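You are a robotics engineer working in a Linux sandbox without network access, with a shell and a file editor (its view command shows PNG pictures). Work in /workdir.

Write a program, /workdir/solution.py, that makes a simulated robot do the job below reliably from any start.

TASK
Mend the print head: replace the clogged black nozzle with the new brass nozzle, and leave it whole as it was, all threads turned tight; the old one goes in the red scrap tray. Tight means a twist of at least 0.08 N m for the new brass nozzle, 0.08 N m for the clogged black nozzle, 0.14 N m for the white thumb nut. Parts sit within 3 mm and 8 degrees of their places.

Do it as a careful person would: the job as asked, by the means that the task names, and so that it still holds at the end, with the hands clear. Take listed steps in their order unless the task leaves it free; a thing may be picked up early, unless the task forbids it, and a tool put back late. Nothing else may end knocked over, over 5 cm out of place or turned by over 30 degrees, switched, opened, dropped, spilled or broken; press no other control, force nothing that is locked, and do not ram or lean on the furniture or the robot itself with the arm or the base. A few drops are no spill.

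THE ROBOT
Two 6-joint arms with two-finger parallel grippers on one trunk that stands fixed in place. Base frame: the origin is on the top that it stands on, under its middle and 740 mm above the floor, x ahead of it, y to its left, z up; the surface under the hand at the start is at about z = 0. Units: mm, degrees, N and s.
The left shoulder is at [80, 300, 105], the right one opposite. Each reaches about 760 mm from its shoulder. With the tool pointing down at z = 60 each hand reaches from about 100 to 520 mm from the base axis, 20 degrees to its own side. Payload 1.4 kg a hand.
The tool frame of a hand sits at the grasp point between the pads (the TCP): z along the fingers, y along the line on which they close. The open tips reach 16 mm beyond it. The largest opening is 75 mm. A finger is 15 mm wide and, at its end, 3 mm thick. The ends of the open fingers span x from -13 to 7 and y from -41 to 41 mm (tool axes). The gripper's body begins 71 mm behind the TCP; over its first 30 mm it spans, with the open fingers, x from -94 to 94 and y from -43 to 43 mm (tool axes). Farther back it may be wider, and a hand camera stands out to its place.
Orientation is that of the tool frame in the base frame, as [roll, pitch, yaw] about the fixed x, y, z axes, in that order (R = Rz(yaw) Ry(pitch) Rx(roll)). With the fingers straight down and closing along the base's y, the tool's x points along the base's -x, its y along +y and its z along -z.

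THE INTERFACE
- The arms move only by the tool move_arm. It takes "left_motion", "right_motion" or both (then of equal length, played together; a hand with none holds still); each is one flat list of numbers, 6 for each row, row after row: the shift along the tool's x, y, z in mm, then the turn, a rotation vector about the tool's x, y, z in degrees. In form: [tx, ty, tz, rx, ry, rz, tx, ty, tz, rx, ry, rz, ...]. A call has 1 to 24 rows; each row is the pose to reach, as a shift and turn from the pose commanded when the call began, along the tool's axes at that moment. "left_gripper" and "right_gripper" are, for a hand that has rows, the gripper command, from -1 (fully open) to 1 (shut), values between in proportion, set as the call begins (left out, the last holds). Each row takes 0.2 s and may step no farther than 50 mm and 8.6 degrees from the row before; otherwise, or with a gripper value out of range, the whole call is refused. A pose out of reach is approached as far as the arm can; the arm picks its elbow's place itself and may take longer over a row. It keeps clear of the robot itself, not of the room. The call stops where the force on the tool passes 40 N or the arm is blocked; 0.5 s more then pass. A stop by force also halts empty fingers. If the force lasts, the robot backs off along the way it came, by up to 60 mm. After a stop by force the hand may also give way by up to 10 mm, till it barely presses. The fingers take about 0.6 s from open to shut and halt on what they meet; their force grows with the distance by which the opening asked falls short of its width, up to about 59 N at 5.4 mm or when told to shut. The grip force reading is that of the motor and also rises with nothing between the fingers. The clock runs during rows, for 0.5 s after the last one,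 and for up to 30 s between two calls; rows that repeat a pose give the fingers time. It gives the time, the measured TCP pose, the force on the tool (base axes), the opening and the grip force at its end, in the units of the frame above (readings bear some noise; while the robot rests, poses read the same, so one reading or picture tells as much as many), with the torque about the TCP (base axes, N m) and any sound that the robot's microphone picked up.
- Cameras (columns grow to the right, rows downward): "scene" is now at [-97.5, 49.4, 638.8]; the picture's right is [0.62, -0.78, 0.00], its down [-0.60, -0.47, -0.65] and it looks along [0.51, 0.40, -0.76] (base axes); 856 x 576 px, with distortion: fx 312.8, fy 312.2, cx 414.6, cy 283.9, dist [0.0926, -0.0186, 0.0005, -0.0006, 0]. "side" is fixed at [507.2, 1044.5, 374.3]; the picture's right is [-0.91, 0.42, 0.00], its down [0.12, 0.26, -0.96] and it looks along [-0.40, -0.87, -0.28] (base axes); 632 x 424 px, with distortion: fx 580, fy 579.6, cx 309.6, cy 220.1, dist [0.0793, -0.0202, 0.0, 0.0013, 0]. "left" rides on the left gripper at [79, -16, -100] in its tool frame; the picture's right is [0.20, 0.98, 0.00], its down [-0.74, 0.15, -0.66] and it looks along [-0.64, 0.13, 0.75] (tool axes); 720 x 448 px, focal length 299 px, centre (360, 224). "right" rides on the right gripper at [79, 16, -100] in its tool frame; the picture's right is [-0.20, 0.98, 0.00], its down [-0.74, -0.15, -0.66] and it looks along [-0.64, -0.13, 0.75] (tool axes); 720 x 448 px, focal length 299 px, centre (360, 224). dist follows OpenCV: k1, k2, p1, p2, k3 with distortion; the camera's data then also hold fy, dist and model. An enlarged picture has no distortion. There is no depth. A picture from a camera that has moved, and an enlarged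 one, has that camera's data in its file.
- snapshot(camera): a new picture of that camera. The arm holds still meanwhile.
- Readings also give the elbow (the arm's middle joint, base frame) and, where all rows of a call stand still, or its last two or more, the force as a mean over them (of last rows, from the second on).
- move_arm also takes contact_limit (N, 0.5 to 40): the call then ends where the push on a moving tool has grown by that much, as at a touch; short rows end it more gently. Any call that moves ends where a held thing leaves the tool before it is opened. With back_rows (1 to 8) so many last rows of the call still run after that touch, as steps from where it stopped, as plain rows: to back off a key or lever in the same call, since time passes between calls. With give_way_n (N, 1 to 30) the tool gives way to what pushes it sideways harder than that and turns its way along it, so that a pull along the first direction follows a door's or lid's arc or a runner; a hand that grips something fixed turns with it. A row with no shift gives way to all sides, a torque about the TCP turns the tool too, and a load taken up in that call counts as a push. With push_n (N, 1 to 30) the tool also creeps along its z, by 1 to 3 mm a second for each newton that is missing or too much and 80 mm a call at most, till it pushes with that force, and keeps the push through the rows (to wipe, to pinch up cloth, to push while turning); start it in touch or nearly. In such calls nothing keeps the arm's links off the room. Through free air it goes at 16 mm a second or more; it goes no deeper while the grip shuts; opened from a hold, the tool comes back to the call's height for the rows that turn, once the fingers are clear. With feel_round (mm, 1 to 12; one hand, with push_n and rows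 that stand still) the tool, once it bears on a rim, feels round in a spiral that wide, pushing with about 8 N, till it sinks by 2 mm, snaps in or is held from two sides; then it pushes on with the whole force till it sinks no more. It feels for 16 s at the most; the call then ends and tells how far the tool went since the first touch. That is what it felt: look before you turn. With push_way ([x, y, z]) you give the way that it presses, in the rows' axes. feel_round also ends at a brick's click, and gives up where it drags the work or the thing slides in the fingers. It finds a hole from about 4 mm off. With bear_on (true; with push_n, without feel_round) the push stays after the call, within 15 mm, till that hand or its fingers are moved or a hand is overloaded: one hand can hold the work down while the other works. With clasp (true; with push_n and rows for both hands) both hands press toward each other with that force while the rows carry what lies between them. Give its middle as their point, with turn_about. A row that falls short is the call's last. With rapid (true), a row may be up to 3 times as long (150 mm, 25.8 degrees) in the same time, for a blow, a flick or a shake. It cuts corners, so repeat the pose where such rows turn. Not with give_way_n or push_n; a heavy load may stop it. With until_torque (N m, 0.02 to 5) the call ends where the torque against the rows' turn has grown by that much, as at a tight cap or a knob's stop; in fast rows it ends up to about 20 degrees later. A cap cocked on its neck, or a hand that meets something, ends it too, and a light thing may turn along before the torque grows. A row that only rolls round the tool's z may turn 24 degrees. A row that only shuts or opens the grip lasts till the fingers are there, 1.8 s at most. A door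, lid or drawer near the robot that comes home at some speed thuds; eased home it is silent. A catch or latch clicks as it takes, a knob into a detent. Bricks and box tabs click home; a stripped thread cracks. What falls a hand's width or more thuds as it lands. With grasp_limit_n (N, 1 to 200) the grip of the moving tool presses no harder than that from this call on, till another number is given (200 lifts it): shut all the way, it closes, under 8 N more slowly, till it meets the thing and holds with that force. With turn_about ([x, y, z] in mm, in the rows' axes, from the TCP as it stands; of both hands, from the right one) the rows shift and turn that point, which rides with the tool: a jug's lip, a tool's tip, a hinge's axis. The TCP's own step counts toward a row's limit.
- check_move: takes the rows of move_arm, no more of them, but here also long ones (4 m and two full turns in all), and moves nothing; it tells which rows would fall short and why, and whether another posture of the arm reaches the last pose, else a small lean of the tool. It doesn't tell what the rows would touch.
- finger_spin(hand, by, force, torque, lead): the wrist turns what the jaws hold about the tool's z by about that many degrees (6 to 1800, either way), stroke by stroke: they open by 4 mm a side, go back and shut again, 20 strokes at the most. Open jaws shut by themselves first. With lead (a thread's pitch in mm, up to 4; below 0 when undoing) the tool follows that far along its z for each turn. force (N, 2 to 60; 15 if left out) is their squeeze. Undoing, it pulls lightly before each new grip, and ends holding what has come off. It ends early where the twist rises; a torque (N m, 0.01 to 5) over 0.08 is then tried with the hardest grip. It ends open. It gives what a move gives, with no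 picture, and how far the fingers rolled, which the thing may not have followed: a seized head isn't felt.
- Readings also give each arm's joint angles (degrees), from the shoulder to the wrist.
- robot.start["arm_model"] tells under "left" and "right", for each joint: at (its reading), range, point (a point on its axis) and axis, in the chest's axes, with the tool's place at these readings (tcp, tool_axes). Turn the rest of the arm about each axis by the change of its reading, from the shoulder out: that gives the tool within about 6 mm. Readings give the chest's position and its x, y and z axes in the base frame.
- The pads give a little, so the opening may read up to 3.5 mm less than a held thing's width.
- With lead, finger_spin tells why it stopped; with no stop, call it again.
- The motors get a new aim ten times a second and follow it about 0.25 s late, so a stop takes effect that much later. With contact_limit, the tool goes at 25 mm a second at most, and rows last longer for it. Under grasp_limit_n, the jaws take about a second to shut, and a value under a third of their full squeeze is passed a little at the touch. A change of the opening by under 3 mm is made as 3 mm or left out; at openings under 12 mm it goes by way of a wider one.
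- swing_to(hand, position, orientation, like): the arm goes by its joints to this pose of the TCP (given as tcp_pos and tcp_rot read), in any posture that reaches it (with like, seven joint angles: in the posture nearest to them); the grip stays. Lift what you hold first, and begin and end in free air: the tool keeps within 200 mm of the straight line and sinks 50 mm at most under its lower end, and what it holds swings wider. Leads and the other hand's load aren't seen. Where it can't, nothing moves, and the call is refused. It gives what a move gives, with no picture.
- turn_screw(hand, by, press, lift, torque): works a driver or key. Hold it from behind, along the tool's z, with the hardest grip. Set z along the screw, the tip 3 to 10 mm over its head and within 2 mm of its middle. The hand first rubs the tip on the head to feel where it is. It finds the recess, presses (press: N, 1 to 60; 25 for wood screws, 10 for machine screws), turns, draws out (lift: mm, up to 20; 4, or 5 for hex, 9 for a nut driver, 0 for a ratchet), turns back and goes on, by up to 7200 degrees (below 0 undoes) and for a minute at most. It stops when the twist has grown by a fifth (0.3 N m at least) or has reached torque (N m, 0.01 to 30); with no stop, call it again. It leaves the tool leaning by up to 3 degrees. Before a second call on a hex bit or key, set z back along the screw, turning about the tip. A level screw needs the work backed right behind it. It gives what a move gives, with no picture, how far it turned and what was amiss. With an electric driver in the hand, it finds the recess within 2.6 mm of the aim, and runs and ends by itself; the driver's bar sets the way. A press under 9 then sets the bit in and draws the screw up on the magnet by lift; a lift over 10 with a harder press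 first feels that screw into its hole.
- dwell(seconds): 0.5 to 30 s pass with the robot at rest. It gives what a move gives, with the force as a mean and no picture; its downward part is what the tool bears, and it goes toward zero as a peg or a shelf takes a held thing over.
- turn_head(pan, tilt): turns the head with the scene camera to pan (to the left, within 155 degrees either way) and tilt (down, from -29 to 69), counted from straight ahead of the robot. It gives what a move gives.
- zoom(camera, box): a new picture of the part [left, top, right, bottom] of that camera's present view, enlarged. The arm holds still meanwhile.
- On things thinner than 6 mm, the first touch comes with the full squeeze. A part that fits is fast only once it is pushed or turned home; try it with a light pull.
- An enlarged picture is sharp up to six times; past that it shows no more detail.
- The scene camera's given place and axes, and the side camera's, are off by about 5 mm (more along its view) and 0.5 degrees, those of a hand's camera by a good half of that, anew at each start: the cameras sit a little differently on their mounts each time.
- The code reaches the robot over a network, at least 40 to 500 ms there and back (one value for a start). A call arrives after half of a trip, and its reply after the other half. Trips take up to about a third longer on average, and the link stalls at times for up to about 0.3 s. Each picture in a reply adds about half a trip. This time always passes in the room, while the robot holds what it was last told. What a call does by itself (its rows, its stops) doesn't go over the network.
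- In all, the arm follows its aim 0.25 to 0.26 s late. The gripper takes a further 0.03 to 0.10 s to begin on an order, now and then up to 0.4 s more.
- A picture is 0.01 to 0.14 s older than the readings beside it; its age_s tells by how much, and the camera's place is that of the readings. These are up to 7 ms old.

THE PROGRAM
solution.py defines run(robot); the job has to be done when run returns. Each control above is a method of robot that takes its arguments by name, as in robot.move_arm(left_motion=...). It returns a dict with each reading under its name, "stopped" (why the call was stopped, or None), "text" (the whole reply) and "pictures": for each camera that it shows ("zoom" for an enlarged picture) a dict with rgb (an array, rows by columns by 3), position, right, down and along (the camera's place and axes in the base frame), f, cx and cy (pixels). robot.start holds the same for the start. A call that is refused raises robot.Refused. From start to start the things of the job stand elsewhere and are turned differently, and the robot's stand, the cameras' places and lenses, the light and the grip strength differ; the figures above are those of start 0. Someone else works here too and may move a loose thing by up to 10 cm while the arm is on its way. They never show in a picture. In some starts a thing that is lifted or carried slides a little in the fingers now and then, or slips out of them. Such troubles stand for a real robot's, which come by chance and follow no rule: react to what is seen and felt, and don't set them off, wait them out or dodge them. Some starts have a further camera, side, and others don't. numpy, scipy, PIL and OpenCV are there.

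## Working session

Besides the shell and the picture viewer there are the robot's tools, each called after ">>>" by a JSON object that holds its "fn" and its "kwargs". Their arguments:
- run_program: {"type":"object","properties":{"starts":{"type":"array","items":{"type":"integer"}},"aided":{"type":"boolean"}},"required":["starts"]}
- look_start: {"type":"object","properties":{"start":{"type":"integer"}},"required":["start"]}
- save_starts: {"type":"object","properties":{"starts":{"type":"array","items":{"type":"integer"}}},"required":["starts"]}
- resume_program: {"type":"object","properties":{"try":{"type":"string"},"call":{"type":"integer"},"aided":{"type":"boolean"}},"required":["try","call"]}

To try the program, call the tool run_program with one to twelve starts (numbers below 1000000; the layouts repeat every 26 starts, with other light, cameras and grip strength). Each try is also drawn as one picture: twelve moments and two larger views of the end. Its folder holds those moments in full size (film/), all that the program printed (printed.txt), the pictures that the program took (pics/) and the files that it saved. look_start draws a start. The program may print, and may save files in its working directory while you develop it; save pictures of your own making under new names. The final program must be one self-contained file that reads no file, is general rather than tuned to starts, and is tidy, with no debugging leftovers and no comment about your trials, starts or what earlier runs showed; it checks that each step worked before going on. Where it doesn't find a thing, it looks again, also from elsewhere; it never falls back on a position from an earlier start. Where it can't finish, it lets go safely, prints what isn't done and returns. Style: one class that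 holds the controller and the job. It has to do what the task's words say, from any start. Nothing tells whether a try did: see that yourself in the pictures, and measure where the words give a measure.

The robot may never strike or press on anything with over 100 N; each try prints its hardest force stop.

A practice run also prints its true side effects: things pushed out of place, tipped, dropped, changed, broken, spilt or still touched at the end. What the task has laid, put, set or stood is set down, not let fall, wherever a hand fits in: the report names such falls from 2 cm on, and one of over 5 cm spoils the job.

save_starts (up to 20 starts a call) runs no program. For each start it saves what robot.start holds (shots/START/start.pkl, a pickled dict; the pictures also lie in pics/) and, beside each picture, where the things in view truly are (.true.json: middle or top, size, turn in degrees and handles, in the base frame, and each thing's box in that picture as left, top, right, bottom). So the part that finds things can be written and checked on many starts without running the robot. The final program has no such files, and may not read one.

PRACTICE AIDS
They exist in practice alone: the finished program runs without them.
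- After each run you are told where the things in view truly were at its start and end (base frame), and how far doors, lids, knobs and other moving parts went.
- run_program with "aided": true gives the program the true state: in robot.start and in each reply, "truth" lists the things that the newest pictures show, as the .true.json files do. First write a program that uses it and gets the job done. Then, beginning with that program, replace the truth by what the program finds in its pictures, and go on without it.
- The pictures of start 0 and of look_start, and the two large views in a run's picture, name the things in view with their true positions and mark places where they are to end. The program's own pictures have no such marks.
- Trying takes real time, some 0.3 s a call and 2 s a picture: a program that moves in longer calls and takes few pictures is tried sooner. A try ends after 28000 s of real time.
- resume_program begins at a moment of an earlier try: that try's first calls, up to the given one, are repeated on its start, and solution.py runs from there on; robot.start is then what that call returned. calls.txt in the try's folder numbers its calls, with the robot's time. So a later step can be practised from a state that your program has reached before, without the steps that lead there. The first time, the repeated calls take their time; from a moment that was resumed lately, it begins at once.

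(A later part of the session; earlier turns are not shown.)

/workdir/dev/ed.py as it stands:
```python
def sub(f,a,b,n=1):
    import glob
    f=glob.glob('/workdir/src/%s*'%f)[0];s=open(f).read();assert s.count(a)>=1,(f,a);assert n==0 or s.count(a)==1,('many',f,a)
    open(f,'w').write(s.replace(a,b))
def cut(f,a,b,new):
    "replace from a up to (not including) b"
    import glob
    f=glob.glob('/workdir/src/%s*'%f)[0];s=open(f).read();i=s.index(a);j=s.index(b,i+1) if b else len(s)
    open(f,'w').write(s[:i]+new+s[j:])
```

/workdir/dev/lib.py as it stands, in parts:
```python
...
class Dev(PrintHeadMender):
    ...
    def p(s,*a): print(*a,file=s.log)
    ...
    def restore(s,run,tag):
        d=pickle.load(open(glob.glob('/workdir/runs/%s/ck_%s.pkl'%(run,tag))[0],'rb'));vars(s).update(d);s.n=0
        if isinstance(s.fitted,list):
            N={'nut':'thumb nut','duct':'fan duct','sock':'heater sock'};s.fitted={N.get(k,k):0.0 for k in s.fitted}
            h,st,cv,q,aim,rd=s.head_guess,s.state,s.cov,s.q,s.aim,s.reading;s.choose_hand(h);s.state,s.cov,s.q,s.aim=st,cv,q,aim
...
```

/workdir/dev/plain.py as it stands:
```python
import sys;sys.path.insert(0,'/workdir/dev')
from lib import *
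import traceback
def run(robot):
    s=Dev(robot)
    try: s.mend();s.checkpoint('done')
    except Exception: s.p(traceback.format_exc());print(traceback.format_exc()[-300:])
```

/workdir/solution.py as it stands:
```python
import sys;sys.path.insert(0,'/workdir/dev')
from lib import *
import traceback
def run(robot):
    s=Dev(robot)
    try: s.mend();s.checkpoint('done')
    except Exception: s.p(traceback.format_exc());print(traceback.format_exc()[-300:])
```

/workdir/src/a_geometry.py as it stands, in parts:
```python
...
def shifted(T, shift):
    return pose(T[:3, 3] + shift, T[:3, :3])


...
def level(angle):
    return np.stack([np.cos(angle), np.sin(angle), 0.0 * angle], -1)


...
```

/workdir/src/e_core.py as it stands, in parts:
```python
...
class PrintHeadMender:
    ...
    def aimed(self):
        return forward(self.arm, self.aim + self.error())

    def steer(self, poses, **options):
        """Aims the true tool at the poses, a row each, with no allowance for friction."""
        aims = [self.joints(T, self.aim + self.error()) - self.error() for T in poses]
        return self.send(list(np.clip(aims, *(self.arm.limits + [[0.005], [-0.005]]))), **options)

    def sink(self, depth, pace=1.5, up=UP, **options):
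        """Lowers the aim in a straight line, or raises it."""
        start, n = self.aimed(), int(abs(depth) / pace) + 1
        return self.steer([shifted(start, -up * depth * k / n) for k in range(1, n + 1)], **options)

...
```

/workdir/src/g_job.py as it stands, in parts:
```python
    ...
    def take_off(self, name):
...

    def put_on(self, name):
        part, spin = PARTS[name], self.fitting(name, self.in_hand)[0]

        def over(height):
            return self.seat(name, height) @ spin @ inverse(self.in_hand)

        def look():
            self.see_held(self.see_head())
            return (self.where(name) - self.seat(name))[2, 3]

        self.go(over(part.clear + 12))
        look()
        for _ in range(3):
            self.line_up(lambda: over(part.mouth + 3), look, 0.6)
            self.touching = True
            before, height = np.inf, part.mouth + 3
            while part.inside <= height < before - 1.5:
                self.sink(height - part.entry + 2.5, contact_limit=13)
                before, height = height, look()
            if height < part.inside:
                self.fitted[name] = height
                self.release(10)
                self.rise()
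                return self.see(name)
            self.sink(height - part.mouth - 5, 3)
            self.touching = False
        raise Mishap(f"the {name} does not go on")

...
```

```bash
cd /workdir; for s in 146 135 152; do echo $s; awk '/>> press_home/{f=1} />> install fan/{f=0} f&&/move_arm/' runs/037_start$s/log.txt | cut -c1-200 | tail -14; done
```

```text
146
#391 857s/1019 move_arm 1r {'gripper': 0.63} -> p [ -1.    3.6 114.3] z [-1.6 -2.9] j6 -57 F [ 0.7  0.8 -2.3] Tz -0.05 w 14.3 0.1
#392 859s/1020 move_arm 3r  -> p [ -2.4  -1.4 117.7] z [-0.   0.2] j6 -57 F [ 3.3 -0.7 -0.6] Tz -0.02 w 14.3 0.1
#394 862s/1024 move_arm 7r  -> p [  1.8  -5.1 112. ] z [ 0.4 -0.1] j6 -57 F [4.5 1.2 2.3] Tz -0.08 w 14.3 0.0
#396 866s/1027 move_arm 7r  -> p [ -0.4  -0.9 111.6] z [-0.2  0.4] j6 -57 F [-0.5  0.3  2.4] Tz -0.04 w 14.3 0.1
#398 870s/1030 move_arm 7r  -> p [  0.2  -2.7 111.8] z [0.1 0.1] j6 -57 F [0.7 0.9 2.4] Tz -0.03 w 14.3 0.1
#400 873s/1032 move_arm 5r  -> p [  0.9  -3.2 108. ] z [ 0.  -0.1] j6 -57 F [ 3.6 -0.4 11.6] Tz -0.01 w 14.3 0.8
#401 874s/1034 move_arm 2r  -> p [  0.7  -4.2 107.6] z [-0.3 -0.2] j6 -57 F [ 1.4 -0.2 18.7] Tz -0.03 w 14.3 0.3
#402 876s/1035 move_arm 2r  -> p [  1.   -4.4 106. ] z [-0.4 -0.1] j6 -57 F [ 2.3 -3.1 21.7] Tz 0.01 w 14.3 0.3 heard: snap
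#403 877s/1036 move_arm 2r  -> p [  0.5  -3.6 107.4] z [-0.3 -0.1] j6 -57 F [-4.6  0.   2.3] Tz -0.04 w 14.3 0.0
#404 879s/1038 move_arm 6r  -> p [ -1.5  -0.2 130.2] z [-0.3  0.6] j6 -57 F [-3.   0.3 -3. ] Tz 0.0 w 14.3 0.2
135
#370 724s/850 move_arm 1r {'gripper': 0.63} -> p [  1.3  -1.2 113.1] z [ 5.3 -4. ] j6 87 F [ 1.9  1.5 -2.4] Tz -0.05 w 13.7 0.0
#371 725s/851 move_arm 4r  -> p [  2.5  -1.3 117.8] z [ 0.6 -0.3] j6 87 F [-4.6  1.4 -4.2] Tz 0.03 w 13.7 0.1
#373 728s/854 move_arm 7r  -> p [ -0.1  -3.8 110.9] z [-0.7 -0.4] j6 87 F [1.1 0.8 2.5] Tz 0.0 w 13.7 0.1
#375 731s/857 move_arm 7r  -> p [  0.2  -1.5 111. ] z [-0.1  0.1] j6 87 F [ 1.  -0.5  2.6] Tz -0.07 w 13.7 0.1
#377 734s/860 move_arm 7r  -> p [  2.1  -1.6 110.3] z [-0.   0.2] j6 88 F [-0.3  2.   3. ] Tz -0.05 w 13.7 0.1
#379 736s/863 move_arm 5r  -> p [  1.4  -2.2 108.7] z [0.4 0.2] j6 88 F [ 0.7  1.4 14.9] Tz -0.03 w 13.7 0.9
#380 738s/864 move_arm 2r  -> p [  1.5  -2.1 107.3] z [0.6 0.3] j6 88 F [ 0.   3.1 20. ] Tz 0.01 w 13.7 0.1 heard: snap
#381 739s/865 move_arm 2r  -> p [  1.6  -1.8 108.5] z [0.4 0.3] j6 88 F [-4.2  2.2 -0.5] Tz -0.02 w 13.7 0.1
#382 740s/867 move_arm 6r  -> p [  3.4  -1.7 131.7] z [0.3 0.4] j6 88 F [ 0.2  1.8 -2.9] Tz -0.07 w 13.7 0.1
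152
#509 901s/1050 move_arm 1r {'gripper': 0.63} -> p [  1.8   1.2 118.3] z [-10.3   0.5] j6 -26 F [ 2.  -0.9 -0.5] Tz -0.04 w 14.2 0.1
#510 904s/1052 move_arm 9r  -> p [ -2.8   0.7 117.8] z [-0.2 -0.2] j6 -26 F [ 5.7 -2.4  2.4] Tz 0.03 w 14.2 0.0
#512 906s/1054 move_arm 7r  -> p [ -5.3  -1.  112.9] z [-0.5 -0.1] j6 -26 F [6.2 0.4 1.7] Tz 0.01 w 14.2 0.2
#514 909s/1056 move_arm 7r  -> p [ -2.8   0.7 112.8] z [0.  0.3] j6 -26 F [ 3.4 -0.6  1.8] Tz 0.0 w 14.2 0.1
#516 911s/1058 move_arm 7r  -> p [ -1.1  -1.3 113.3] z [-0.1  0.4] j6 -25 F [0.4 1.3 1.3] Tz -0.02 w 14.2 0.1
#518 914s/1060 move_arm 5r  -> p [ -1.9  -0.9 108.3] z [-0.2  0.3] j6 -26 F [1.4 0.8 7.6] Tz -0.06 w 14.2 0.1
#519 915s/1061 move_arm 2r  -> p [ -2.4  -1.1 107.7] z [-0.2  0.4] j6 -26 F [ 3.6 -0.9 14.8] Tz -0.03 w 14.2 0.2
#520 916s/1062 move_arm 2r  -> p [ -2.2  -0.5 106.7] z [-0.1  0.5] j6 -26 F [ 3.1 -0.5 19.1] Tz 0.01 w 14.2 0.1 heard: snap
#521 917s/1063 move_arm 2r  -> p [ -2.   -0.6 107.6] z [-0.2  0.5] j6 -26 F [-5.7  2.  -1.7] Tz -0.04 w 14.2 0.2
#522 919s/1064 move_arm 6r  -> p [  0.6   1.  131. ] z [0.2 0.7] j6 -26 F [-2.6  0.  -3.2] Tz -0.01 w 14.2 0.0
```

```bash
cd /workdir; cp -r src src_old5; python3 - <<'E'
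import sys;sys.path.insert(0,'dev')
from ed import *
sub('g_job','''                self.sink(height - part.entry + 2.5, contact_limit=13)
                before, height = height, look()
''','''                self.sink(height - part.entry + 2.5, contact_limit=13)
                before, height = height, look()
                if height >= part.inside:
                    self.wiggle()
                    height = look()
''')
sub('g_job','''    def put_on(self, name):
''','''    def wiggle(self):
        """Circles under a light push, so that a held part that has caught on a rim slips past it."""
        start = self.aimed()
        self.steer([shifted(start, 3.5 * np.sin(np.pi * t) * level(6 * np.pi * t) - 5 * min(6 * t, 1) * UP)
                    for t in np.linspace(0, 1, 25)[1:]])

    def put_on(self, name):
''')
E
cat > dev/exp_sock.py <<'E'
import sys;sys.path.insert(0,'/workdir/dev')
from lib import *
import traceback
def run(robot):
    s=Dev(robot);s.restore('037_start146','put_on_327');s.reading=robot.start
    try:
        s.put_on('heater sock')
        for k in range(3):
            s.take_off('heater sock');s.put_on('heater sock')
    except Exception: s.p(traceback.format_exc());print(traceback.format_exc()[-300:])
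E
cp dev/exp_sock.py solution.py; ls runs/037_start146 | grep ck_; sed -n 326,329p runs/037_start146/calls.txt | cut -c1-150
```

```text
ck_done.pkl
ck_install_231.pkl
ck_install_317.pkl
ck_install_362.pkl
ck_install_405.pkl
ck_install_459.pkl
ck_park_111.pkl
ck_park_135.pkl
ck_park_158.pkl
ck_put_on_244.pkl
ck_put_on_327.pkl
ck_put_on_362.pkl
ck_put_on_421.pkl
ck_put_on_470.pkl
ck_remove_123.pkl
ck_remove_146.pkl
ck_remove_169.pkl
ck_remove_25.pkl
ck_scrap_217.pkl
ck_tighten_264.pkl
ck_tighten_486.pkl
326 719.1 s move_arm
327 719.6 s zoom
328 726.8 s move_arm
329 729.0 s move_arm
```

>>> {"fn": "resume_program", "kwargs": {"try": "037_start146", "call": 327}}

```text
start 146: the program ran to its end; ended at 999 s after 126 calls; force stops 0; side effects: none; picture: runs/038_start146/film.png
truly, at the start (base frame, mm): fan duct middle [287.0, 317.0, 90.0], turned -135.0 degrees; new brass nozzle middle [131.0, 157.0, 9.0], turned -157.0 degrees; heater sock middle [299.0, 329.0, 80.0], turned -135.0 degrees; white thumb nut middle [269.0, 299.0, 105.0], turned -135.0 degrees; red scrap tray inside top [475.0, 547.0, 4.0], turned -105.0 degrees; print head leaflet middle [525.0, 193.0, 133.0], turned -127.0 degrees; brass brush middle [194.0, -363.0, 9.0], turned -123.0 degrees; nozzle stand middle [221.0, 200.0, 9.0], turned -170.0 degrees; red scrap tray middle [475.0, 547.0, 14.0], turned -105.0 degrees
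truly, at the end (base frame, mm): fan duct middle [271.0, 469.0, 5.0], turned 119.0 degrees; new brass nozzle middle [299.0, 329.0, 86.0], turned 128.0 degrees; heater sock middle [299.0, 329.0, 81.0], turned 21.0 degrees; white thumb nut middle [314.0, 205.0, 7.0], turned -106.0 degrees; clogged black nozzle middle [473.0, 550.0, 13.0], turned 93.0 degrees; red scrap tray inside top [478.0, 548.0, 4.0], turned -105.0 degrees; nozzle stand middle [221.0, 200.0, 9.0], turned -170.0 degrees; brass brush middle [194.0, -363.0, 9.0], turned -123.0 degrees; print head leaflet middle [525.0, 193.0, 133.0], turned -127.0 degrees; red scrap tray middle [478.0, 548.0, 14.0], turned -105.0 degrees
```

```bash
cd /workdir; grep -E ">>|contact_limit|24r|see_held|Mishap" runs/038_start146/log.txt | sed -E 's/moved.*rel/rel/; s/stopped in row ([0-9]+).*/STOP \1/' | cut -c1-170
```

```text
>> put_on heater sock
#328 726s/744 move_arm 24r  -> p [ -8.7   2.9 149. ] z [-4.4  3.8] j6 11 F [-3.1 -1.1 -1.7] Tz -0.05 w 24.8 4.1
  pic 1 see_held score 0.51 n 554 rel [ 1.1 -0.3 45.6 -3.1 -0.3]
  pic 3 see_held score 0.54 n 553 rel [-0.4 -3.6 28.3  0.5 -1. ]
  pic 5 see_held score 0.53 n 554 rel [-0.5 -1.  26.   0.2 -0.5]
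  pic 7 see_held score 0.52 n 553 rel [ 0.4 -0.8 26.8 -0.4  0.3]
  pic 9 see_held score 0.52 n 555 rel [ 0.1  1.1 27.  -0.2 -0.1]
  pic 11 see_held score 0.55 n 553 rel [ 0.5 -0.8 26.4  0.1 -0.4]
  pic 13 see_held score 0.53 n 554 rel [ 0.4  0.3 28.2 -0.  -0.4]
#343 757s/801 move_arm 19r {'contact_limit': 13} -> p [  1.6   0.4 114.1] z [ 1.1 -0.2] j6 35 F [-5.  -0.1  0.2] Tz -0.03 w 27.2 25.4 STOP 9
  pic 15 see_held score 0.71 n 623 rel [ 0.9  0.2 21.7  1.6 -0.3]
#345 764s/816 move_arm 24r  -> p [  4.    0.5 112.4] z [1.6 0.3] j6 35 F [-3.1  0.7 10.2] Tz -0.05 w 27.5 26.2
  pic 17 see_held score 0.74 n 634 rel [ 3.3  0.2 20.6 10.1 -1.2]
#347 769s/828 move_arm 15r {'contact_limit': 13} -> p [ 11.   -0.7 104.3] z [3.1 0.5] j6 35 F [-0.9  1.4  3.7] Tz -0.02 w 27.5 26.0 STOP 12
  pic 19 see_held score 0.81 n 520 rel [ 10.7  -0.5  14.4 -39.5   1.3]
#349 776s/845 move_arm 24r  -> p [ 11.   -0.1 103.4] z [2.8 1. ] j6 35 F [-1.   3.8 15.4] Tz 0.04 w 27.5 26.1
  pic 21 see_held score 0.81 n 518 rel [ 10.4  -0.4  13.8 -39.5   1.8]
#351 780s/854 move_arm 10r {'contact_limit': 13} -> p [ 10.9  -0.3 104.3] z [2.7 1.1] j6 35 F [-3.1 -0.9  6.4] Tz 0.01 w 27.5 26.0 STOP 6
  pic 23 see_held score 0.82 n 521 rel [ 10.4  -0.4  14.3 -40.4   1.9]
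#353 787s/869 move_arm 24r  -> p [ 10.9  -0.3 102.6] z [2.8 1. ] j6 35 F [ 0.1  3.1 19.1] Tz 0.04 w 27.5 26.1
  pic 25 see_held score 0.82 n 520 rel [ 10.3  -0.4  13.7 -40.1   2. ]
  pic 27 see_held score 0.69 n 655 rel [-11.5   2.4  19.1 -36.9  -0.2]
  pic 29 see_held score 0.69 n 608 rel [-4.2  5.6 23.3  0.3  2.1]
  pic 31 see_held score 0.69 n 650 rel [ 0.   0.8 27.3 -0.6  0.7]
  pic 33 see_held score 0.70 n 653 rel [-1.   0.7 27.6 -0.1  0.1]
  pic 35 see_held score 0.69 n 649 rel [ 0.8 -1.  26.2 -0.1 -0.2]
  pic 37 see_held score 0.69 n 648 rel [-0.   0.1 27.9 -0.2  0.3]
#368 819s/921 move_arm 19r {'contact_limit': 13} -> p [ -4.   -0.5 100.9] z [-0.4  0.2] j6 35 F [-5.1 -0.5 -3.1] Tz 0.02 w 27.2 24.5 STOP 16
  pic 39 see_held score 0.71 n 641 rel [-0.6 -0.3 10.9  2.9 -0.4]
#370 826s/931 move_arm 24r  -> p [-4.6  0.1 96. ] z [-0.4  0.2] j6 35 F [-5.5 -1.2 -2.2] Tz -0.03 w 27.2 25.0
  pic 41 see_held score 0.71 n 642 rel [-1.7 -0.3  6.2  2.7 -0.1]
>> take_off heater sock
#382 849s/954 move_arm 10r {'contact_limit': 12} -> p [-0.1 -0.7 96. ] z [0. 0.] j6 1 F [-0.4 -0.2  3.2] Tz -0.02 w 42.2 0.1
#384 852s/957 move_arm 1r {'contact_limit': 12} -> p [-0.4 -0.2 93.5] z [-0.   0.2] j6 1 F [ 0.5 -0.1  3.1] Tz -0.03 w 42.2 0.1
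  pic 54 see_held score 0.70 n 648 rel [-2.2  2.3 40.9  0.3  1.2]
>> put_on heater sock
  pic 56 see_held score 0.67 n 632 rel [-0.1 -0.4 47.   0.2  2. ]
  pic 58 see_held score 0.70 n 623 rel [ 0.7 -1.8 29.2  0.1 -2.1]
  pic 60 see_held score 0.72 n 619 rel [ 2.   1.5 24.5  0.3 -0.6]
  pic 62 see_held score 0.72 n 621 rel [ 0.  -0.2 28.1  0.1 -0.4]
#397 881s/1003 move_arm 19r {'contact_limit': 13} -> p [  1.4  -0.3 105.1] z [0.8 0.2] j6 35 F [-4.4 -1.  -2.1] Tz 0.01 w 27.2 29.6 STOP 16
  pic 64 see_held score 0.73 n 614 rel [-0.5 -0.3 10.8  0.3  2.4]
#399 888s/1016 move_arm 24r  -> p [ 0.2 -0.3 99.8] z [ 0.6 -0.3] j6 36 F [-2.4  0.2 -1.6] Tz 0.02 w 27.2 29.3
  pic 66 see_held score 0.69 n 621 rel [-0.8 -0.5  6.  -0.4  1.6]
>> take_off heater sock
#409 906s/1036 move_arm 10r {'contact_limit': 12} -> p [-1.2  0.5 94.9] z [-0.   0.1] j6 1 F [-1.4 -0.1  3.1] Tz 0.03 w 42.2 0.1
  pic 75 see_held score 0.70 n 650 rel [-2.6  2.2 41.9  0.3  1.3]
>> put_on heater sock
  pic 77 see_held score 0.68 n 621 rel [-0.7 -0.7 46.5  0.9 -0.1]
  pic 79 see_held score 0.70 n 622 rel [ 3.1 -2.2 28.8 -0.6 -0.5]
  pic 81 see_held score 0.71 n 623 rel [ 0.  -0.1 26.4 -0.2 -0.1]
#420 933s/1075 move_arm 19r {'contact_limit': 13} -> p [ 0.2 -0.  93.2] z [ 0.6 -0.2] j6 35 F [0.  0.8 2.1] Tz -0.04 w 27.2 29.1
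  pic 83 see_held score 0.68 n 587 rel [ 0.1 -0.1  0.7 -0.7 -0.4]
>> take_off heater sock
#430 952s/1095 move_arm 11r {'contact_limit': 12} -> p [-1.  -0.4 93.9] z [-0.   0.2] j6 0 F [0.  0.4 2. ] Tz 0.04 w 42.2 0.1
  pic 92 see_held score 0.69 n 647 rel [-1.4  2.  41.5  0.4  1.3]
>> put_on heater sock
  pic 94 see_held score 0.70 n 624 rel [-0.3 -0.5 46.1  0.3  0.1]
  pic 96 see_held score 0.72 n 624 rel [ 1.9 -2.4 29.9  0.2 -0.5]
  pic 98 see_held score 0.73 n 621 rel [ 0.6  0.1 25.5  0.1 -0.2]
  pic 100 see_held score 0.71 n 624 rel [ 0.3  0.9 28.2 -0.2 -0. ]
  pic 102 see_held score 0.71 n 622 rel [-0.9  0.3 26.8  0.  -0.1]
  pic 104 see_held score 0.72 n 613 rel [ 1.1 -1.2 26.1 -0.3  0.1]
  pic 106 see_held score 0.71 n 614 rel [-1.2  0.1 28.8 -0.1  0.1]
#449 992s/1154 move_arm 19r {'contact_limit': 13} -> p [-1.1  0.2 95.6] z [ 0.5 -0. ] j6 35 F [0.1 0.7 1.9] Tz -0.05 w 26.9 29.4
  pic 108 see_held score 0.74 n 519 rel [-1.6 -0.3  0.4  0.   0.4]
```

```bash
cd /workdir; python3 - <<'E'
import sys;sys.path.insert(0,'dev')
from ed import *
sub('g_job','''                if height >= part.inside:
                    self.wiggle()''','''                if part.inside <= height < part.mouth - 8:
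                    self.wiggle()''')
sub('g_job','''so that a held part that has caught on a rim slips past it."""''','''so that a part that is half way on slips past a rim that it has caught on."""''')
E
cp dev/plain.py solution.py
```

```text
(no output)
```

>>> {"fn": "run_program", "kwargs": {"starts": [156,163,167,169,176,178,180,160,175,157,158,159]}}

```text
start 156: the program ran to its end; ended at 934 s after 544 calls; force stops 0; side effects: none; picture: runs/039_start156/film.png
truly, at the start (base frame, mm): fan duct middle [146.0, 175.0, 90.0], turned -135.0 degrees; new brass nozzle middle [185.0, 87.0, 9.0], turned 135.0 degrees; heater sock middle [158.0, 187.0, 80.0], turned -135.0 degrees; white thumb nut middle [128.0, 158.0, 105.0], turned -135.0 degrees; clogged black nozzle middle [158.0, 187.0, 86.0], turned -135.0 degrees; red scrap tray inside top [322.0, 431.0, 4.0], turned -124.0 degrees; red scrap tray middle [322.0, 431.0, 14.0], turned -124.0 degrees; print head leaflet middle [356.0, 17.0, 133.0], turned -126.0 degrees; brass brush middle [52.0, -505.0, 9.0], turned -123.0 degrees
truly, at the end (base frame, mm): fan duct middle [145.0, 176.0, 90.0], turned -134.0 degrees; new brass nozzle middle [158.0, 187.0, 86.0], turned 63.0 degrees; heater sock middle [158.0, 187.0, 80.0], turned -6.0 degrees; white thumb nut middle [128.0, 158.0, 105.0], turned 73.0 degrees; red scrap tray inside top [326.0, 429.0, 4.0], turned -124.0 degrees; nozzle stand middle [-7.0, 114.0, 9.0], turned -159.0 degrees; print head leaflet middle [356.0, 17.0, 133.0], turned -126.0 degrees; red scrap tray middle [326.0, 429.0, 14.0], turned -124.0 degrees; brass brush middle [52.0, -505.0, 9.0], turned -123.0 degrees
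Try 1 with the new nozzle: the fingers did not shut on the new nozzle.
Try 2 with the new nozzle: the fingers do not get round the new nozzle.
The print head is mended and the old nozzle lies in the tray.

start 163: the simulator could not run this start; take another

start 167: the program ran to its end; ended at 991 s after 491 calls; force stops 0; side effects: none; picture: runs/039_start167/film.png
truly, at the start (base frame, mm): fan duct middle [129.0, 77.0, 90.0], turned -90.0 degrees; new brass nozzle middle [197.0, -28.0, 9.0], turned -146.0 degrees; heater sock middle [129.0, 94.0, 80.0], turned -90.0 degrees; white thumb nut middle [129.0, 52.0, 105.0], turned -90.0 degrees; clogged black nozzle middle [129.0, 94.0, 86.0], turned -90.0 degrees; red scrap tray inside top [233.0, 399.0, 4.0], turned -121.0 degrees; red scrap tray middle [233.0, 399.0, 14.0], turned -121.0 degrees; print head leaflet middle [411.0, 62.0, 133.0], turned -105.0 degrees; brass brush middle [544.0, -470.0, 9.0], turned -78.0 degrees; nozzle stand middle [55.0, -147.0, 9.0], turned -79.0 degrees; mug middle [534.0, 680.0, 48.0], turned 110.0 degrees
truly, at the end (base frame, mm): fan duct middle [129.0, 77.0, 90.0], turned -90.0 degrees; new brass nozzle middle [129.0, 94.0, 86.0], turned 50.0 degrees; heater sock middle [129.0, 94.0, 80.0], turned -86.0 degrees; white thumb nut middle [129.0, 52.0, 105.0], turned -27.0 degrees; clogged black nozzle middle [235.0, 397.0, 13.0], turned -122.0 degrees; red scrap tray inside top [236.0, 398.0, 4.0], turned -121.0 degrees; nozzle stand middle [55.0, -147.0, 9.0], turned -79.0 degrees; brass brush middle [544.0, -470.0, 9.0], turned -78.0 degrees; print head leaflet middle [411.0, 62.0, 133.0], turned -105.0 degrees; red scrap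 tray middle [236.0, 398.0, 14.0], turned -121.0 degrees
The print head is mended and the old nozzle lies in the tray.

start 169: the program ran to its end; ended at 996 s after 498 calls; force stops 0; side effects: none; picture: runs/039_start169/film.png
truly, at the start (base frame, mm): fan duct middle [146.0, 175.0, 90.0], turned -135.0 degrees; new brass nozzle middle [9.0, 181.0, 9.0], turned -107.0 degrees; heater sock middle [158.0, 187.0, 80.0], turned -135.0 degrees; white thumb nut middle [128.0, 158.0, 105.0], turned -135.0 degrees; clogged black nozzle middle [158.0, 187.0, 86.0], turned -135.0 degrees; red scrap tray inside top [337.0, 445.0, 4.0], turned -103.0 degrees; red scrap tray middle [337.0, 445.0, 14.0], turned -103.0 degrees; print head leaflet middle [365.0, 56.0, 133.0], turned -150.0 degrees; brass brush middle [52.0, -505.0, 9.0], turned -123.0 degrees; nozzle stand middle [66.0, 77.0, 9.0], turned -130.0 degrees
truly, at the end (base frame, mm): fan duct middle [146.0, 175.0, 90.0], turned -135.0 degrees; new brass nozzle middle [158.0, 187.0, 86.0], turned 50.0 degrees; heater sock middle [158.0, 187.0, 80.0], turned 168.0 degrees; white thumb nut middle [128.0, 158.0, 105.0], turned 45.0 degrees; clogged black nozzle middle [337.0, 445.0, 13.0], turned -118.0 degrees; red scrap tray inside top [339.0, 444.0, 4.0], turned -103.0 degrees; nozzle stand middle [66.0, 77.0, 9.0], turned -130.0 degrees; print head leaflet middle [365.0, 56.0, 133.0], turned -150.0 degrees; red scrap tray middle [339.0, 444.0, 14.0], turned -103.0 degrees; brass brush middle [52.0, -505.0, 9.0], turned -123.0 degrees
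The print head is mended and the old nozzle lies in the tray.

start 176: the program ran to its end; ended at 974 s after 509 calls; force stops 0; side effects: none; picture: runs/039_start176/film.png
truly, at the start (base frame, mm): fan duct middle [284.0, -314.0, 90.0], turned -45.0 degrees; new brass nozzle middle [310.0, -257.0, 9.0], turned 138.0 degrees; heater sock middle [272.0, -302.0, 80.0], turned -45.0 degrees; white thumb nut middle [302.0, -332.0, 105.0], turned -45.0 degrees; clogged black nozzle middle [272.0, -302.0, 86.0], turned -45.0 degrees; red scrap tray inside top [167.0, -146.0, 4.0], turned -18.0 degrees; nozzle stand middle [394.0, -364.0, 9.0], turned -47.0 degrees; mug middle [144.0, 399.0, 48.0], turned 155.0 degrees; red scrap tray middle [167.0, -146.0, 14.0], turned -18.0 degrees; print head leaflet middle [513.0, -157.0, 133.0], turned -51.0 degrees
truly, at the end (base frame, mm): fan duct middle [284.0, -315.0, 90.0], turned -45.0 degrees; new brass nozzle middle [272.0, -302.0, 86.0], turned -122.0 degrees; heater sock middle [272.0, -302.0, 80.0], turned -44.0 degrees; white thumb nut middle [302.0, -332.0, 105.0], turned -74.0 degrees; clogged black nozzle middle [169.0, -146.0, 13.0], turned -93.0 degrees; red scrap tray inside top [172.0, -146.0, 4.0], turned -18.0 degrees; nozzle stand middle [394.0, -364.0, 9.0], turned -47.0 degrees; mug middle [144.0, 399.0, 48.0], turned 155.0 degrees; red scrap tray middle [172.0, -146.0, 14.0], turned -18.0 degrees; print head leaflet middle [513.0, -157.0, 133.0], turned -51.0 degrees
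The print head is mended and the old nozzle lies in the tray.

start 178: the program ran to its end; ended at 932 s after 495 calls; force stops 0; side effects: none; picture: runs/039_start178/film.png
truly, at the start (base frame, mm): fan duct middle [320.0, -349.0, 90.0], turned -45.0 degrees; new brass nozzle middle [479.0, -508.0, 9.0], turned -155.0 degrees; heater sock middle [308.0, -337.0, 80.0], turned -45.0 degrees; white thumb nut middle [337.0, -367.0, 105.0], turned -45.0 degrees; clogged black nozzle middle [308.0, -337.0, 86.0], turned -45.0 degrees; red scrap tray inside top [216.0, -82.0, 4.0], turned -46.0 degrees; print head leaflet middle [545.0, -205.0, 133.0], turned -61.0 degrees; mug middle [180.0, 363.0, 48.0], turned 155.0 degrees; nozzle stand middle [320.0, -469.0, 9.0], turned -49.0 degrees; red scrap tray middle [216.0, -82.0, 14.0], turned -46.0 degrees
truly, at the end (base frame, mm): fan duct middle [319.0, -349.0, 90.0], turned -45.0 degrees; new brass nozzle middle [308.0, -337.0, 86.0], turned -137.0 degrees; heater sock middle [308.0, -337.0, 80.0], turned 94.0 degrees; white thumb nut middle [337.0, -367.0, 105.0], turned 70.0 degrees; clogged black nozzle middle [220.0, -78.0, 13.0], turned -78.0 degrees; red scrap tray inside top [220.0, -80.0, 4.0], turned -46.0 degrees; nozzle stand middle [320.0, -469.0, 9.0], turned -49.0 degrees; mug middle [180.0, 363.0, 48.0], turned 155.0 degrees; print head leaflet middle [545.0, -205.0, 133.0], turned -61.0 degrees; red scrap tray middle [220.0, -80.0, 14.0], turned -46.0 degrees
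The print head is mended and the old nozzle lies in the tray.

start 180: the program ran to its end; ended at 1186 s after 617 calls; force stops 0; side effects: none; picture: runs/039_start180/film.png
truly, at the start (base frame, mm): fan duct middle [420.0, 249.0, 90.0], turned 45.0 degrees; new brass nozzle middle [452.0, 409.0, 9.0], turned -117.0 degrees; heater sock middle [408.0, 237.0, 80.0], turned 45.0 degrees; white thumb nut middle [438.0, 267.0, 105.0], turned 44.0 degrees; clogged black nozzle middle [408.0, 237.0, 86.0], turned 45.0 degrees; red scrap tray inside top [191.0, 38.0, 4.0], turned 28.0 degrees; nozzle stand middle [543.0, 358.0, 9.0], turned 9.0 degrees; print head leaflet middle [333.0, 492.0, 133.0], turned 46.0 degrees; red scrap tray middle [191.0, 38.0, 14.0], turned 28.0 degrees
truly, at the end (base frame, mm): fan duct middle [420.0, 249.0, 90.0], turned 45.0 degrees; new brass nozzle middle [408.0, 237.0, 86.0], turned -115.0 degrees; heater sock middle [408.0, 237.0, 80.0], turned 34.0 degrees; white thumb nut middle [438.0, 267.0, 104.0], turned 123.0 degrees; clogged black nozzle middle [188.0, 45.0, 13.0], turned 146.0 degrees; red scrap tray inside top [189.0, 34.0, 4.0], turned 28.0 degrees; nozzle stand middle [543.0, 358.0, 9.0], turned 9.0 degrees; print head leaflet middle [333.0, 492.0, 133.0], turned 46.0 degrees; red scrap tray middle [189.0, 34.0, 14.0], turned 28.0 degrees
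Try 1 with the thumb nut: the thumb nut is no longer as it was.
The print head is mended and the old nozzle lies in the tray.

start 160: the program ran to its end; ended at 952 s after 514 calls; force stops 0; side effects: none; picture: runs/039_start160/film.png
truly, at the start (base frame, mm): fan duct middle [129.0, 77.0, 90.0], turned -90.0 degrees; new brass nozzle middle [90.0, -44.0, 9.0], turned 47.0 degrees; heater sock middle [129.0, 94.0, 80.0], turned -90.0 degrees; white thumb nut middle [129.0, 52.0, 105.0], turned -90.0 degrees; clogged black nozzle middle [129.0, 94.0, 86.0], turned -90.0 degrees; red scrap tray inside top [222.0, 408.0, 4.0], turned -58.0 degrees; red scrap tray middle [222.0, 408.0, 14.0], turned -58.0 degrees; brass brush middle [544.0, -470.0, 9.0], turned -78.0 degrees; print head leaflet middle [429.0, 39.0, 133.0], turned -83.0 degrees; nozzle stand middle [178.0, -138.0, 9.0], turned -91.0 degrees
truly, at the end (base frame, mm): fan duct middle [129.0, 77.0, 90.0], turned -90.0 degrees; new brass nozzle middle [129.0, 94.0, 86.0], turned 29.0 degrees; heater sock middle [129.0, 94.0, 80.0], turned -81.0 degrees; white thumb nut middle [129.0, 52.0, 105.0], turned -176.0 degrees; clogged black nozzle middle [225.0, 406.0, 13.0], turned -1.0 degrees; red scrap tray inside top [223.0, 414.0, 4.0], turned -58.0 degrees; nozzle stand middle [178.0, -138.0, 9.0], turned -91.0 degrees; brass brush middle [544.0, -470.0, 9.0], turned -78.0 degrees; print head leaflet middle [429.0, 39.0, 133.0], turned -83.0 degrees; red scrap tray middle [223.0, 414.0, 14.0], turned -58.0 degrees
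The print head is mended and the old nozzle lies in the tray.

start 175: the program ran to its end; ended at 984 s after 497 calls; force stops 0; side effects: none; picture: runs/039_start175/film.png
truly, at the start (base frame, mm): fan duct middle [178.0, -208.0, 90.0], turned -45.0 degrees; new brass nozzle middle [252.0, -421.0, 9.0], turned -33.0 degrees; heater sock middle [166.0, -196.0, 80.0], turned -45.0 degrees; white thumb nut middle [196.0, -226.0, 105.0], turned -45.0 degrees; clogged black nozzle middle [166.0, -196.0, 86.0], turned -45.0 degrees; red scrap tray inside top [102.0, 115.0, 4.0], turned -83.0 degrees; nozzle stand middle [303.0, -349.0, 9.0], turned -62.0 degrees; print head leaflet middle [364.0, -135.0, 133.0], turned -46.0 degrees; red scrap tray middle [102.0, 115.0, 14.0], turned -83.0 degrees; mug middle [38.0, 505.0, 48.0], turned 155.0 degrees
truly, at the end (base frame, mm): fan duct middle [178.0, -208.0, 90.0], turned -45.0 degrees; new brass nozzle middle [166.0, -196.0, 86.0], turned 164.0 degrees; heater sock middle [166.0, -196.0, 80.0], turned -147.0 degrees; white thumb nut middle [196.0, -226.0, 105.0], turned -171.0 degrees; clogged black nozzle middle [111.0, 121.0, 13.0], turned 18.0 degrees; red scrap tray inside top [101.0, 121.0, 4.0], turned -83.0 degrees; print head leaflet middle [364.0, -135.0, 133.0], turned -46.0 degrees; nozzle stand middle [303.0, -349.0, 9.0], turned -62.0 degrees; red scrap tray middle [101.0, 121.0, 14.0], turned -83.0 degrees; mug middle [38.0, 505.0, 48.0], turned 155.0 degrees
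The print head is mended and the old nozzle lies in the tray.

start 157: the program ran to its end; ended at 887 s after 507 calls; force stops 0; side effects: none; picture: runs/039_start157/film.png
truly, at the start (base frame, mm): fan duct middle [287.0, 317.0, 90.0], turned -135.0 degrees; new brass nozzle middle [132.0, 200.0, 9.0], turned -22.0 degrees; heater sock middle [299.0, 329.0, 80.0], turned -135.0 degrees; white thumb nut middle [269.0, 299.0, 105.0], turned -135.0 degrees; clogged black nozzle middle [299.0, 329.0, 86.0], turned -135.0 degrees; red scrap tray inside top [433.0, 566.0, 4.0], turned -145.0 degrees; print head leaflet middle [527.0, 148.0, 133.0], turned -132.0 degrees; brass brush middle [194.0, -363.0, 9.0], turned -123.0 degrees; red scrap tray middle [433.0, 566.0, 14.0], turned -145.0 degrees; nozzle stand middle [156.0, 114.0, 9.0], turned -128.0 degrees
truly, at the end (base frame, mm): fan duct middle [287.0, 316.0, 90.0], turned -135.0 degrees; new brass nozzle middle [299.0, 329.0, 86.0], turned 164.0 degrees; heater sock middle [299.0, 329.0, 80.0], turned -43.0 degrees; white thumb nut middle [269.0, 299.0, 105.0], turned 35.0 degrees; clogged black nozzle middle [429.0, 564.0, 14.0], turned 58.0 degrees; red scrap tray inside top [435.0, 566.0, 4.0], turned -145.0 degrees; brass brush middle [194.0, -363.0, 9.0], turned -123.0 degrees; nozzle stand middle [156.0, 114.0, 9.0], turned -128.0 degrees; print head leaflet middle [527.0, 148.0, 133.0], turned -132.0 degrees; red scrap tray middle [435.0, 566.0, 14.0], turned -145.0 degrees
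The print head is mended and the old nozzle lies in the tray.

start 158: the program ran to its end; ended at 904 s after 537 calls; force stops 0; side effects: none; picture: runs/039_start158/film.png
truly, at the start (base frame, mm): fan duct middle [320.0, -349.0, 90.0], turned -45.0 degrees; new brass nozzle middle [246.0, -391.0, 9.0], turned 38.0 degrees; heater sock middle [308.0, -337.0, 80.0], turned -45.0 degrees; white thumb nut middle [337.0, -367.0, 105.0], turned -45.0 degrees; clogged black nozzle middle [308.0, -337.0, 86.0], turned -45.0 degrees; red scrap tray inside top [122.0, -96.0, 4.0], turned -71.0 degrees; mug middle [180.0, 363.0, 48.0], turned 155.0 degrees; print head leaflet middle [484.0, -114.0, 133.0], turned -38.0 degrees; nozzle stand middle [481.0, -443.0, 9.0], turned -14.0 degrees; red scrap tray middle [122.0, -96.0, 14.0], turned -71.0 degrees
truly, at the end (base frame, mm): fan duct middle [319.0, -350.0, 90.0], turned -45.0 degrees; new brass nozzle middle [308.0, -337.0, 86.0], turned 158.0 degrees; heater sock middle [308.0, -337.0, 80.0], turned -153.0 degrees; white thumb nut middle [337.0, -367.0, 105.0], turned -90.0 degrees; clogged black nozzle middle [135.0, -93.0, 14.0], turned 63.0 degrees; red scrap tray inside top [119.0, -93.0, 4.0], turned -71.0 degrees; mug middle [180.0, 363.0, 48.0], turned 155.0 degrees; nozzle stand middle [481.0, -443.0, 9.0], turned -14.0 degrees; print head leaflet middle [484.0, -114.0, 133.0], turned -38.0 degrees; red scrap tray middle [119.0, -93.0, 14.0], turned -71.0 degrees
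Try 1 with the new nozzle: the new nozzle is not seen in the fingers.
Try 2 with the new nozzle: the new nozzle slipped out of the fingers.
The print head is mended and the old nozzle lies in the tray.

start 159: the program ran to its end; ended at 860 s after 480 calls; force stops 0; side effects: none; picture: runs/039_start159/film.png
truly, at the start (base frame, mm): fan duct middle [146.0, 175.0, 90.0], turned -135.0 degrees; new brass nozzle middle [10.0, 171.0, 9.0], turned 138.0 degrees; heater sock middle [158.0, 187.0, 80.0], turned -135.0 degrees; white thumb nut middle [128.0, 158.0, 105.0], turned -135.0 degrees; clogged black nozzle middle [158.0, 187.0, 86.0], turned -135.0 degrees; red scrap tray inside top [252.0, 334.0, 4.0], turned -154.0 degrees; red scrap tray middle [252.0, 334.0, 14.0], turned -154.0 degrees; print head leaflet middle [408.0, 21.0, 133.0], turned -117.0 degrees; brass brush middle [52.0, -505.0, 9.0], turned -123.0 degrees; nozzle stand middle [86.0, 64.0, 9.0], turned -146.0 degrees
truly, at the end (base frame, mm): fan duct middle [146.0, 175.0, 90.0], turned -135.0 degrees; new brass nozzle middle [158.0, 187.0, 86.0], turned 95.0 degrees; heater sock middle [158.0, 187.0, 80.0], turned -6.0 degrees; white thumb nut middle [128.0, 158.0, 105.0], turned -108.0 degrees; clogged black nozzle middle [252.0, 340.0, 13.0], turned -138.0 degrees; red scrap tray inside top [254.0, 332.0, 4.0], turned -154.0 degrees; nozzle stand middle [86.0, 64.0, 9.0], turned -146.0 degrees; red scrap tray middle [254.0, 332.0, 14.0], turned -154.0 degrees; print head leaflet middle [408.0, 21.0, 133.0], turned -117.0 degrees; brass brush middle [52.0, -505.0, 9.0], turned -123.0 degrees
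The print head is mended and the old nozzle lies in the tray.
```

```bash
cd /workdir; dev/tw 039 2>&1 | cut -c1-200; grep -n -E "^>> (scrap|locate|discard|install|recover|pick_up|lay_out|fetch)|^!!|spot score" runs/039_start156/log.txt | cut -c1-150
```

```text
156 | noz 2 10 10 7 5@34 26 -1 28@35 | nut 3 7 7 5 7 7 5 8 9 24 36@34 -10 35@35
157 | noz 4 9 13 10@34 6 29@35 -6 27@36 | nut 5 13 6 6 11 10 7 10 4 10 31 -7 29
158 | noz 6 7 6 8 5 24 -3 26 | nut 3 6 8 3 8 10 6 3 6 8 39 -7 39
159 | noz 8 7 5 4 7 27 -7 24 | nut 6 8 8 6 8 9 8 7 6 22 34 -3 35
160 | noz 5 8 11 7 6 21 -5 16 20 -3 23@35 | nut 3 6 7 4 3 8 3 5 8 5 37@34 -5 32@34
167 | noz 4 8 3 5 7 21 -6 17 | nut 1 3 4 6 8 8 6 5 5 4 29 -3 28
169 | noz 3 6 4 7 11 21@35 -3 21@35 | nut 3 7 3 3 7 5 2 3 5 24 -5 28
175 | noz 4 5 5 5 4 16 -3 18 | nut 3 3 6 8 7 7 5 4 3 31 -5 35
176 | noz 4 5 2 5 7 23 -3 29 | nut 3 7 10 5 6 5 7 6 7 6 37 -2 35
178 | noz 4 1 3 6 5 18 -2 25 | nut 5 5 6 9 5 5 7 9 5 5 29 1 31
180 | noz 3 3 7 3 10 23 -3 22 | nut 8 6 8 | nut 2 11 6 6 9 8 6 10 8 6 9 33 -6 32
13:>> locate new nozzle
15:  pic 5 spot score 0.68 n 1109 at [51.8 90.2  7.7]
16:>> locate stand
18:  pic 6 spot score 0.83 n 1366 at [167.6 -66.5  -1.2]
19:>> locate tray
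24:  pic 7 spot score 0.78 n 898 at [-290.8  -60.7   -0.3]
281:>> discard old nozzle
282:>> scrap
296:>> locate old nozzle
298:  pic 89 spot score 0.20 n 1116 at [-74.  105.4  10.2]
299:  pic 90 spot score 0.57 n 833 at [-293.9  -51.9    9.5]
300:>> install new nozzle
302:>> fetch new nozzle
303:>> pick_up new nozzle
322:!! install Mishap('the fingers did not shut on the new nozzle')
323:>> recover new nozzle
327:>> locate new nozzle
329:  pic 97 spot score 0.66 n 1038 at [51.7 88.8  9.2]
330:>> install new nozzle
332:>> fetch new nozzle
333:>> pick_up new nozzle
352:!! install Mishap('the fingers do not get round the new nozzle')
353:>> recover new nozzle
356:>> locate new nozzle
358:  pic 105 spot score 0.64 n 977 at [50.9 88.7  9. ]
359:>> install new nozzle
361:>> fetch new nozzle
362:>> pick_up new nozzle
375:>> lay_out new nozzle
390:>> pick_up new nozzle
495:>> install heater sock
497:>> fetch heater sock
498:>> pick_up heater sock
547:>> install fan duct
549:>> fetch fan duct
550:>> pick_up fan duct
583:>> install thumb nut
585:>> fetch thumb nut
586:>> pick_up thumb nut
```

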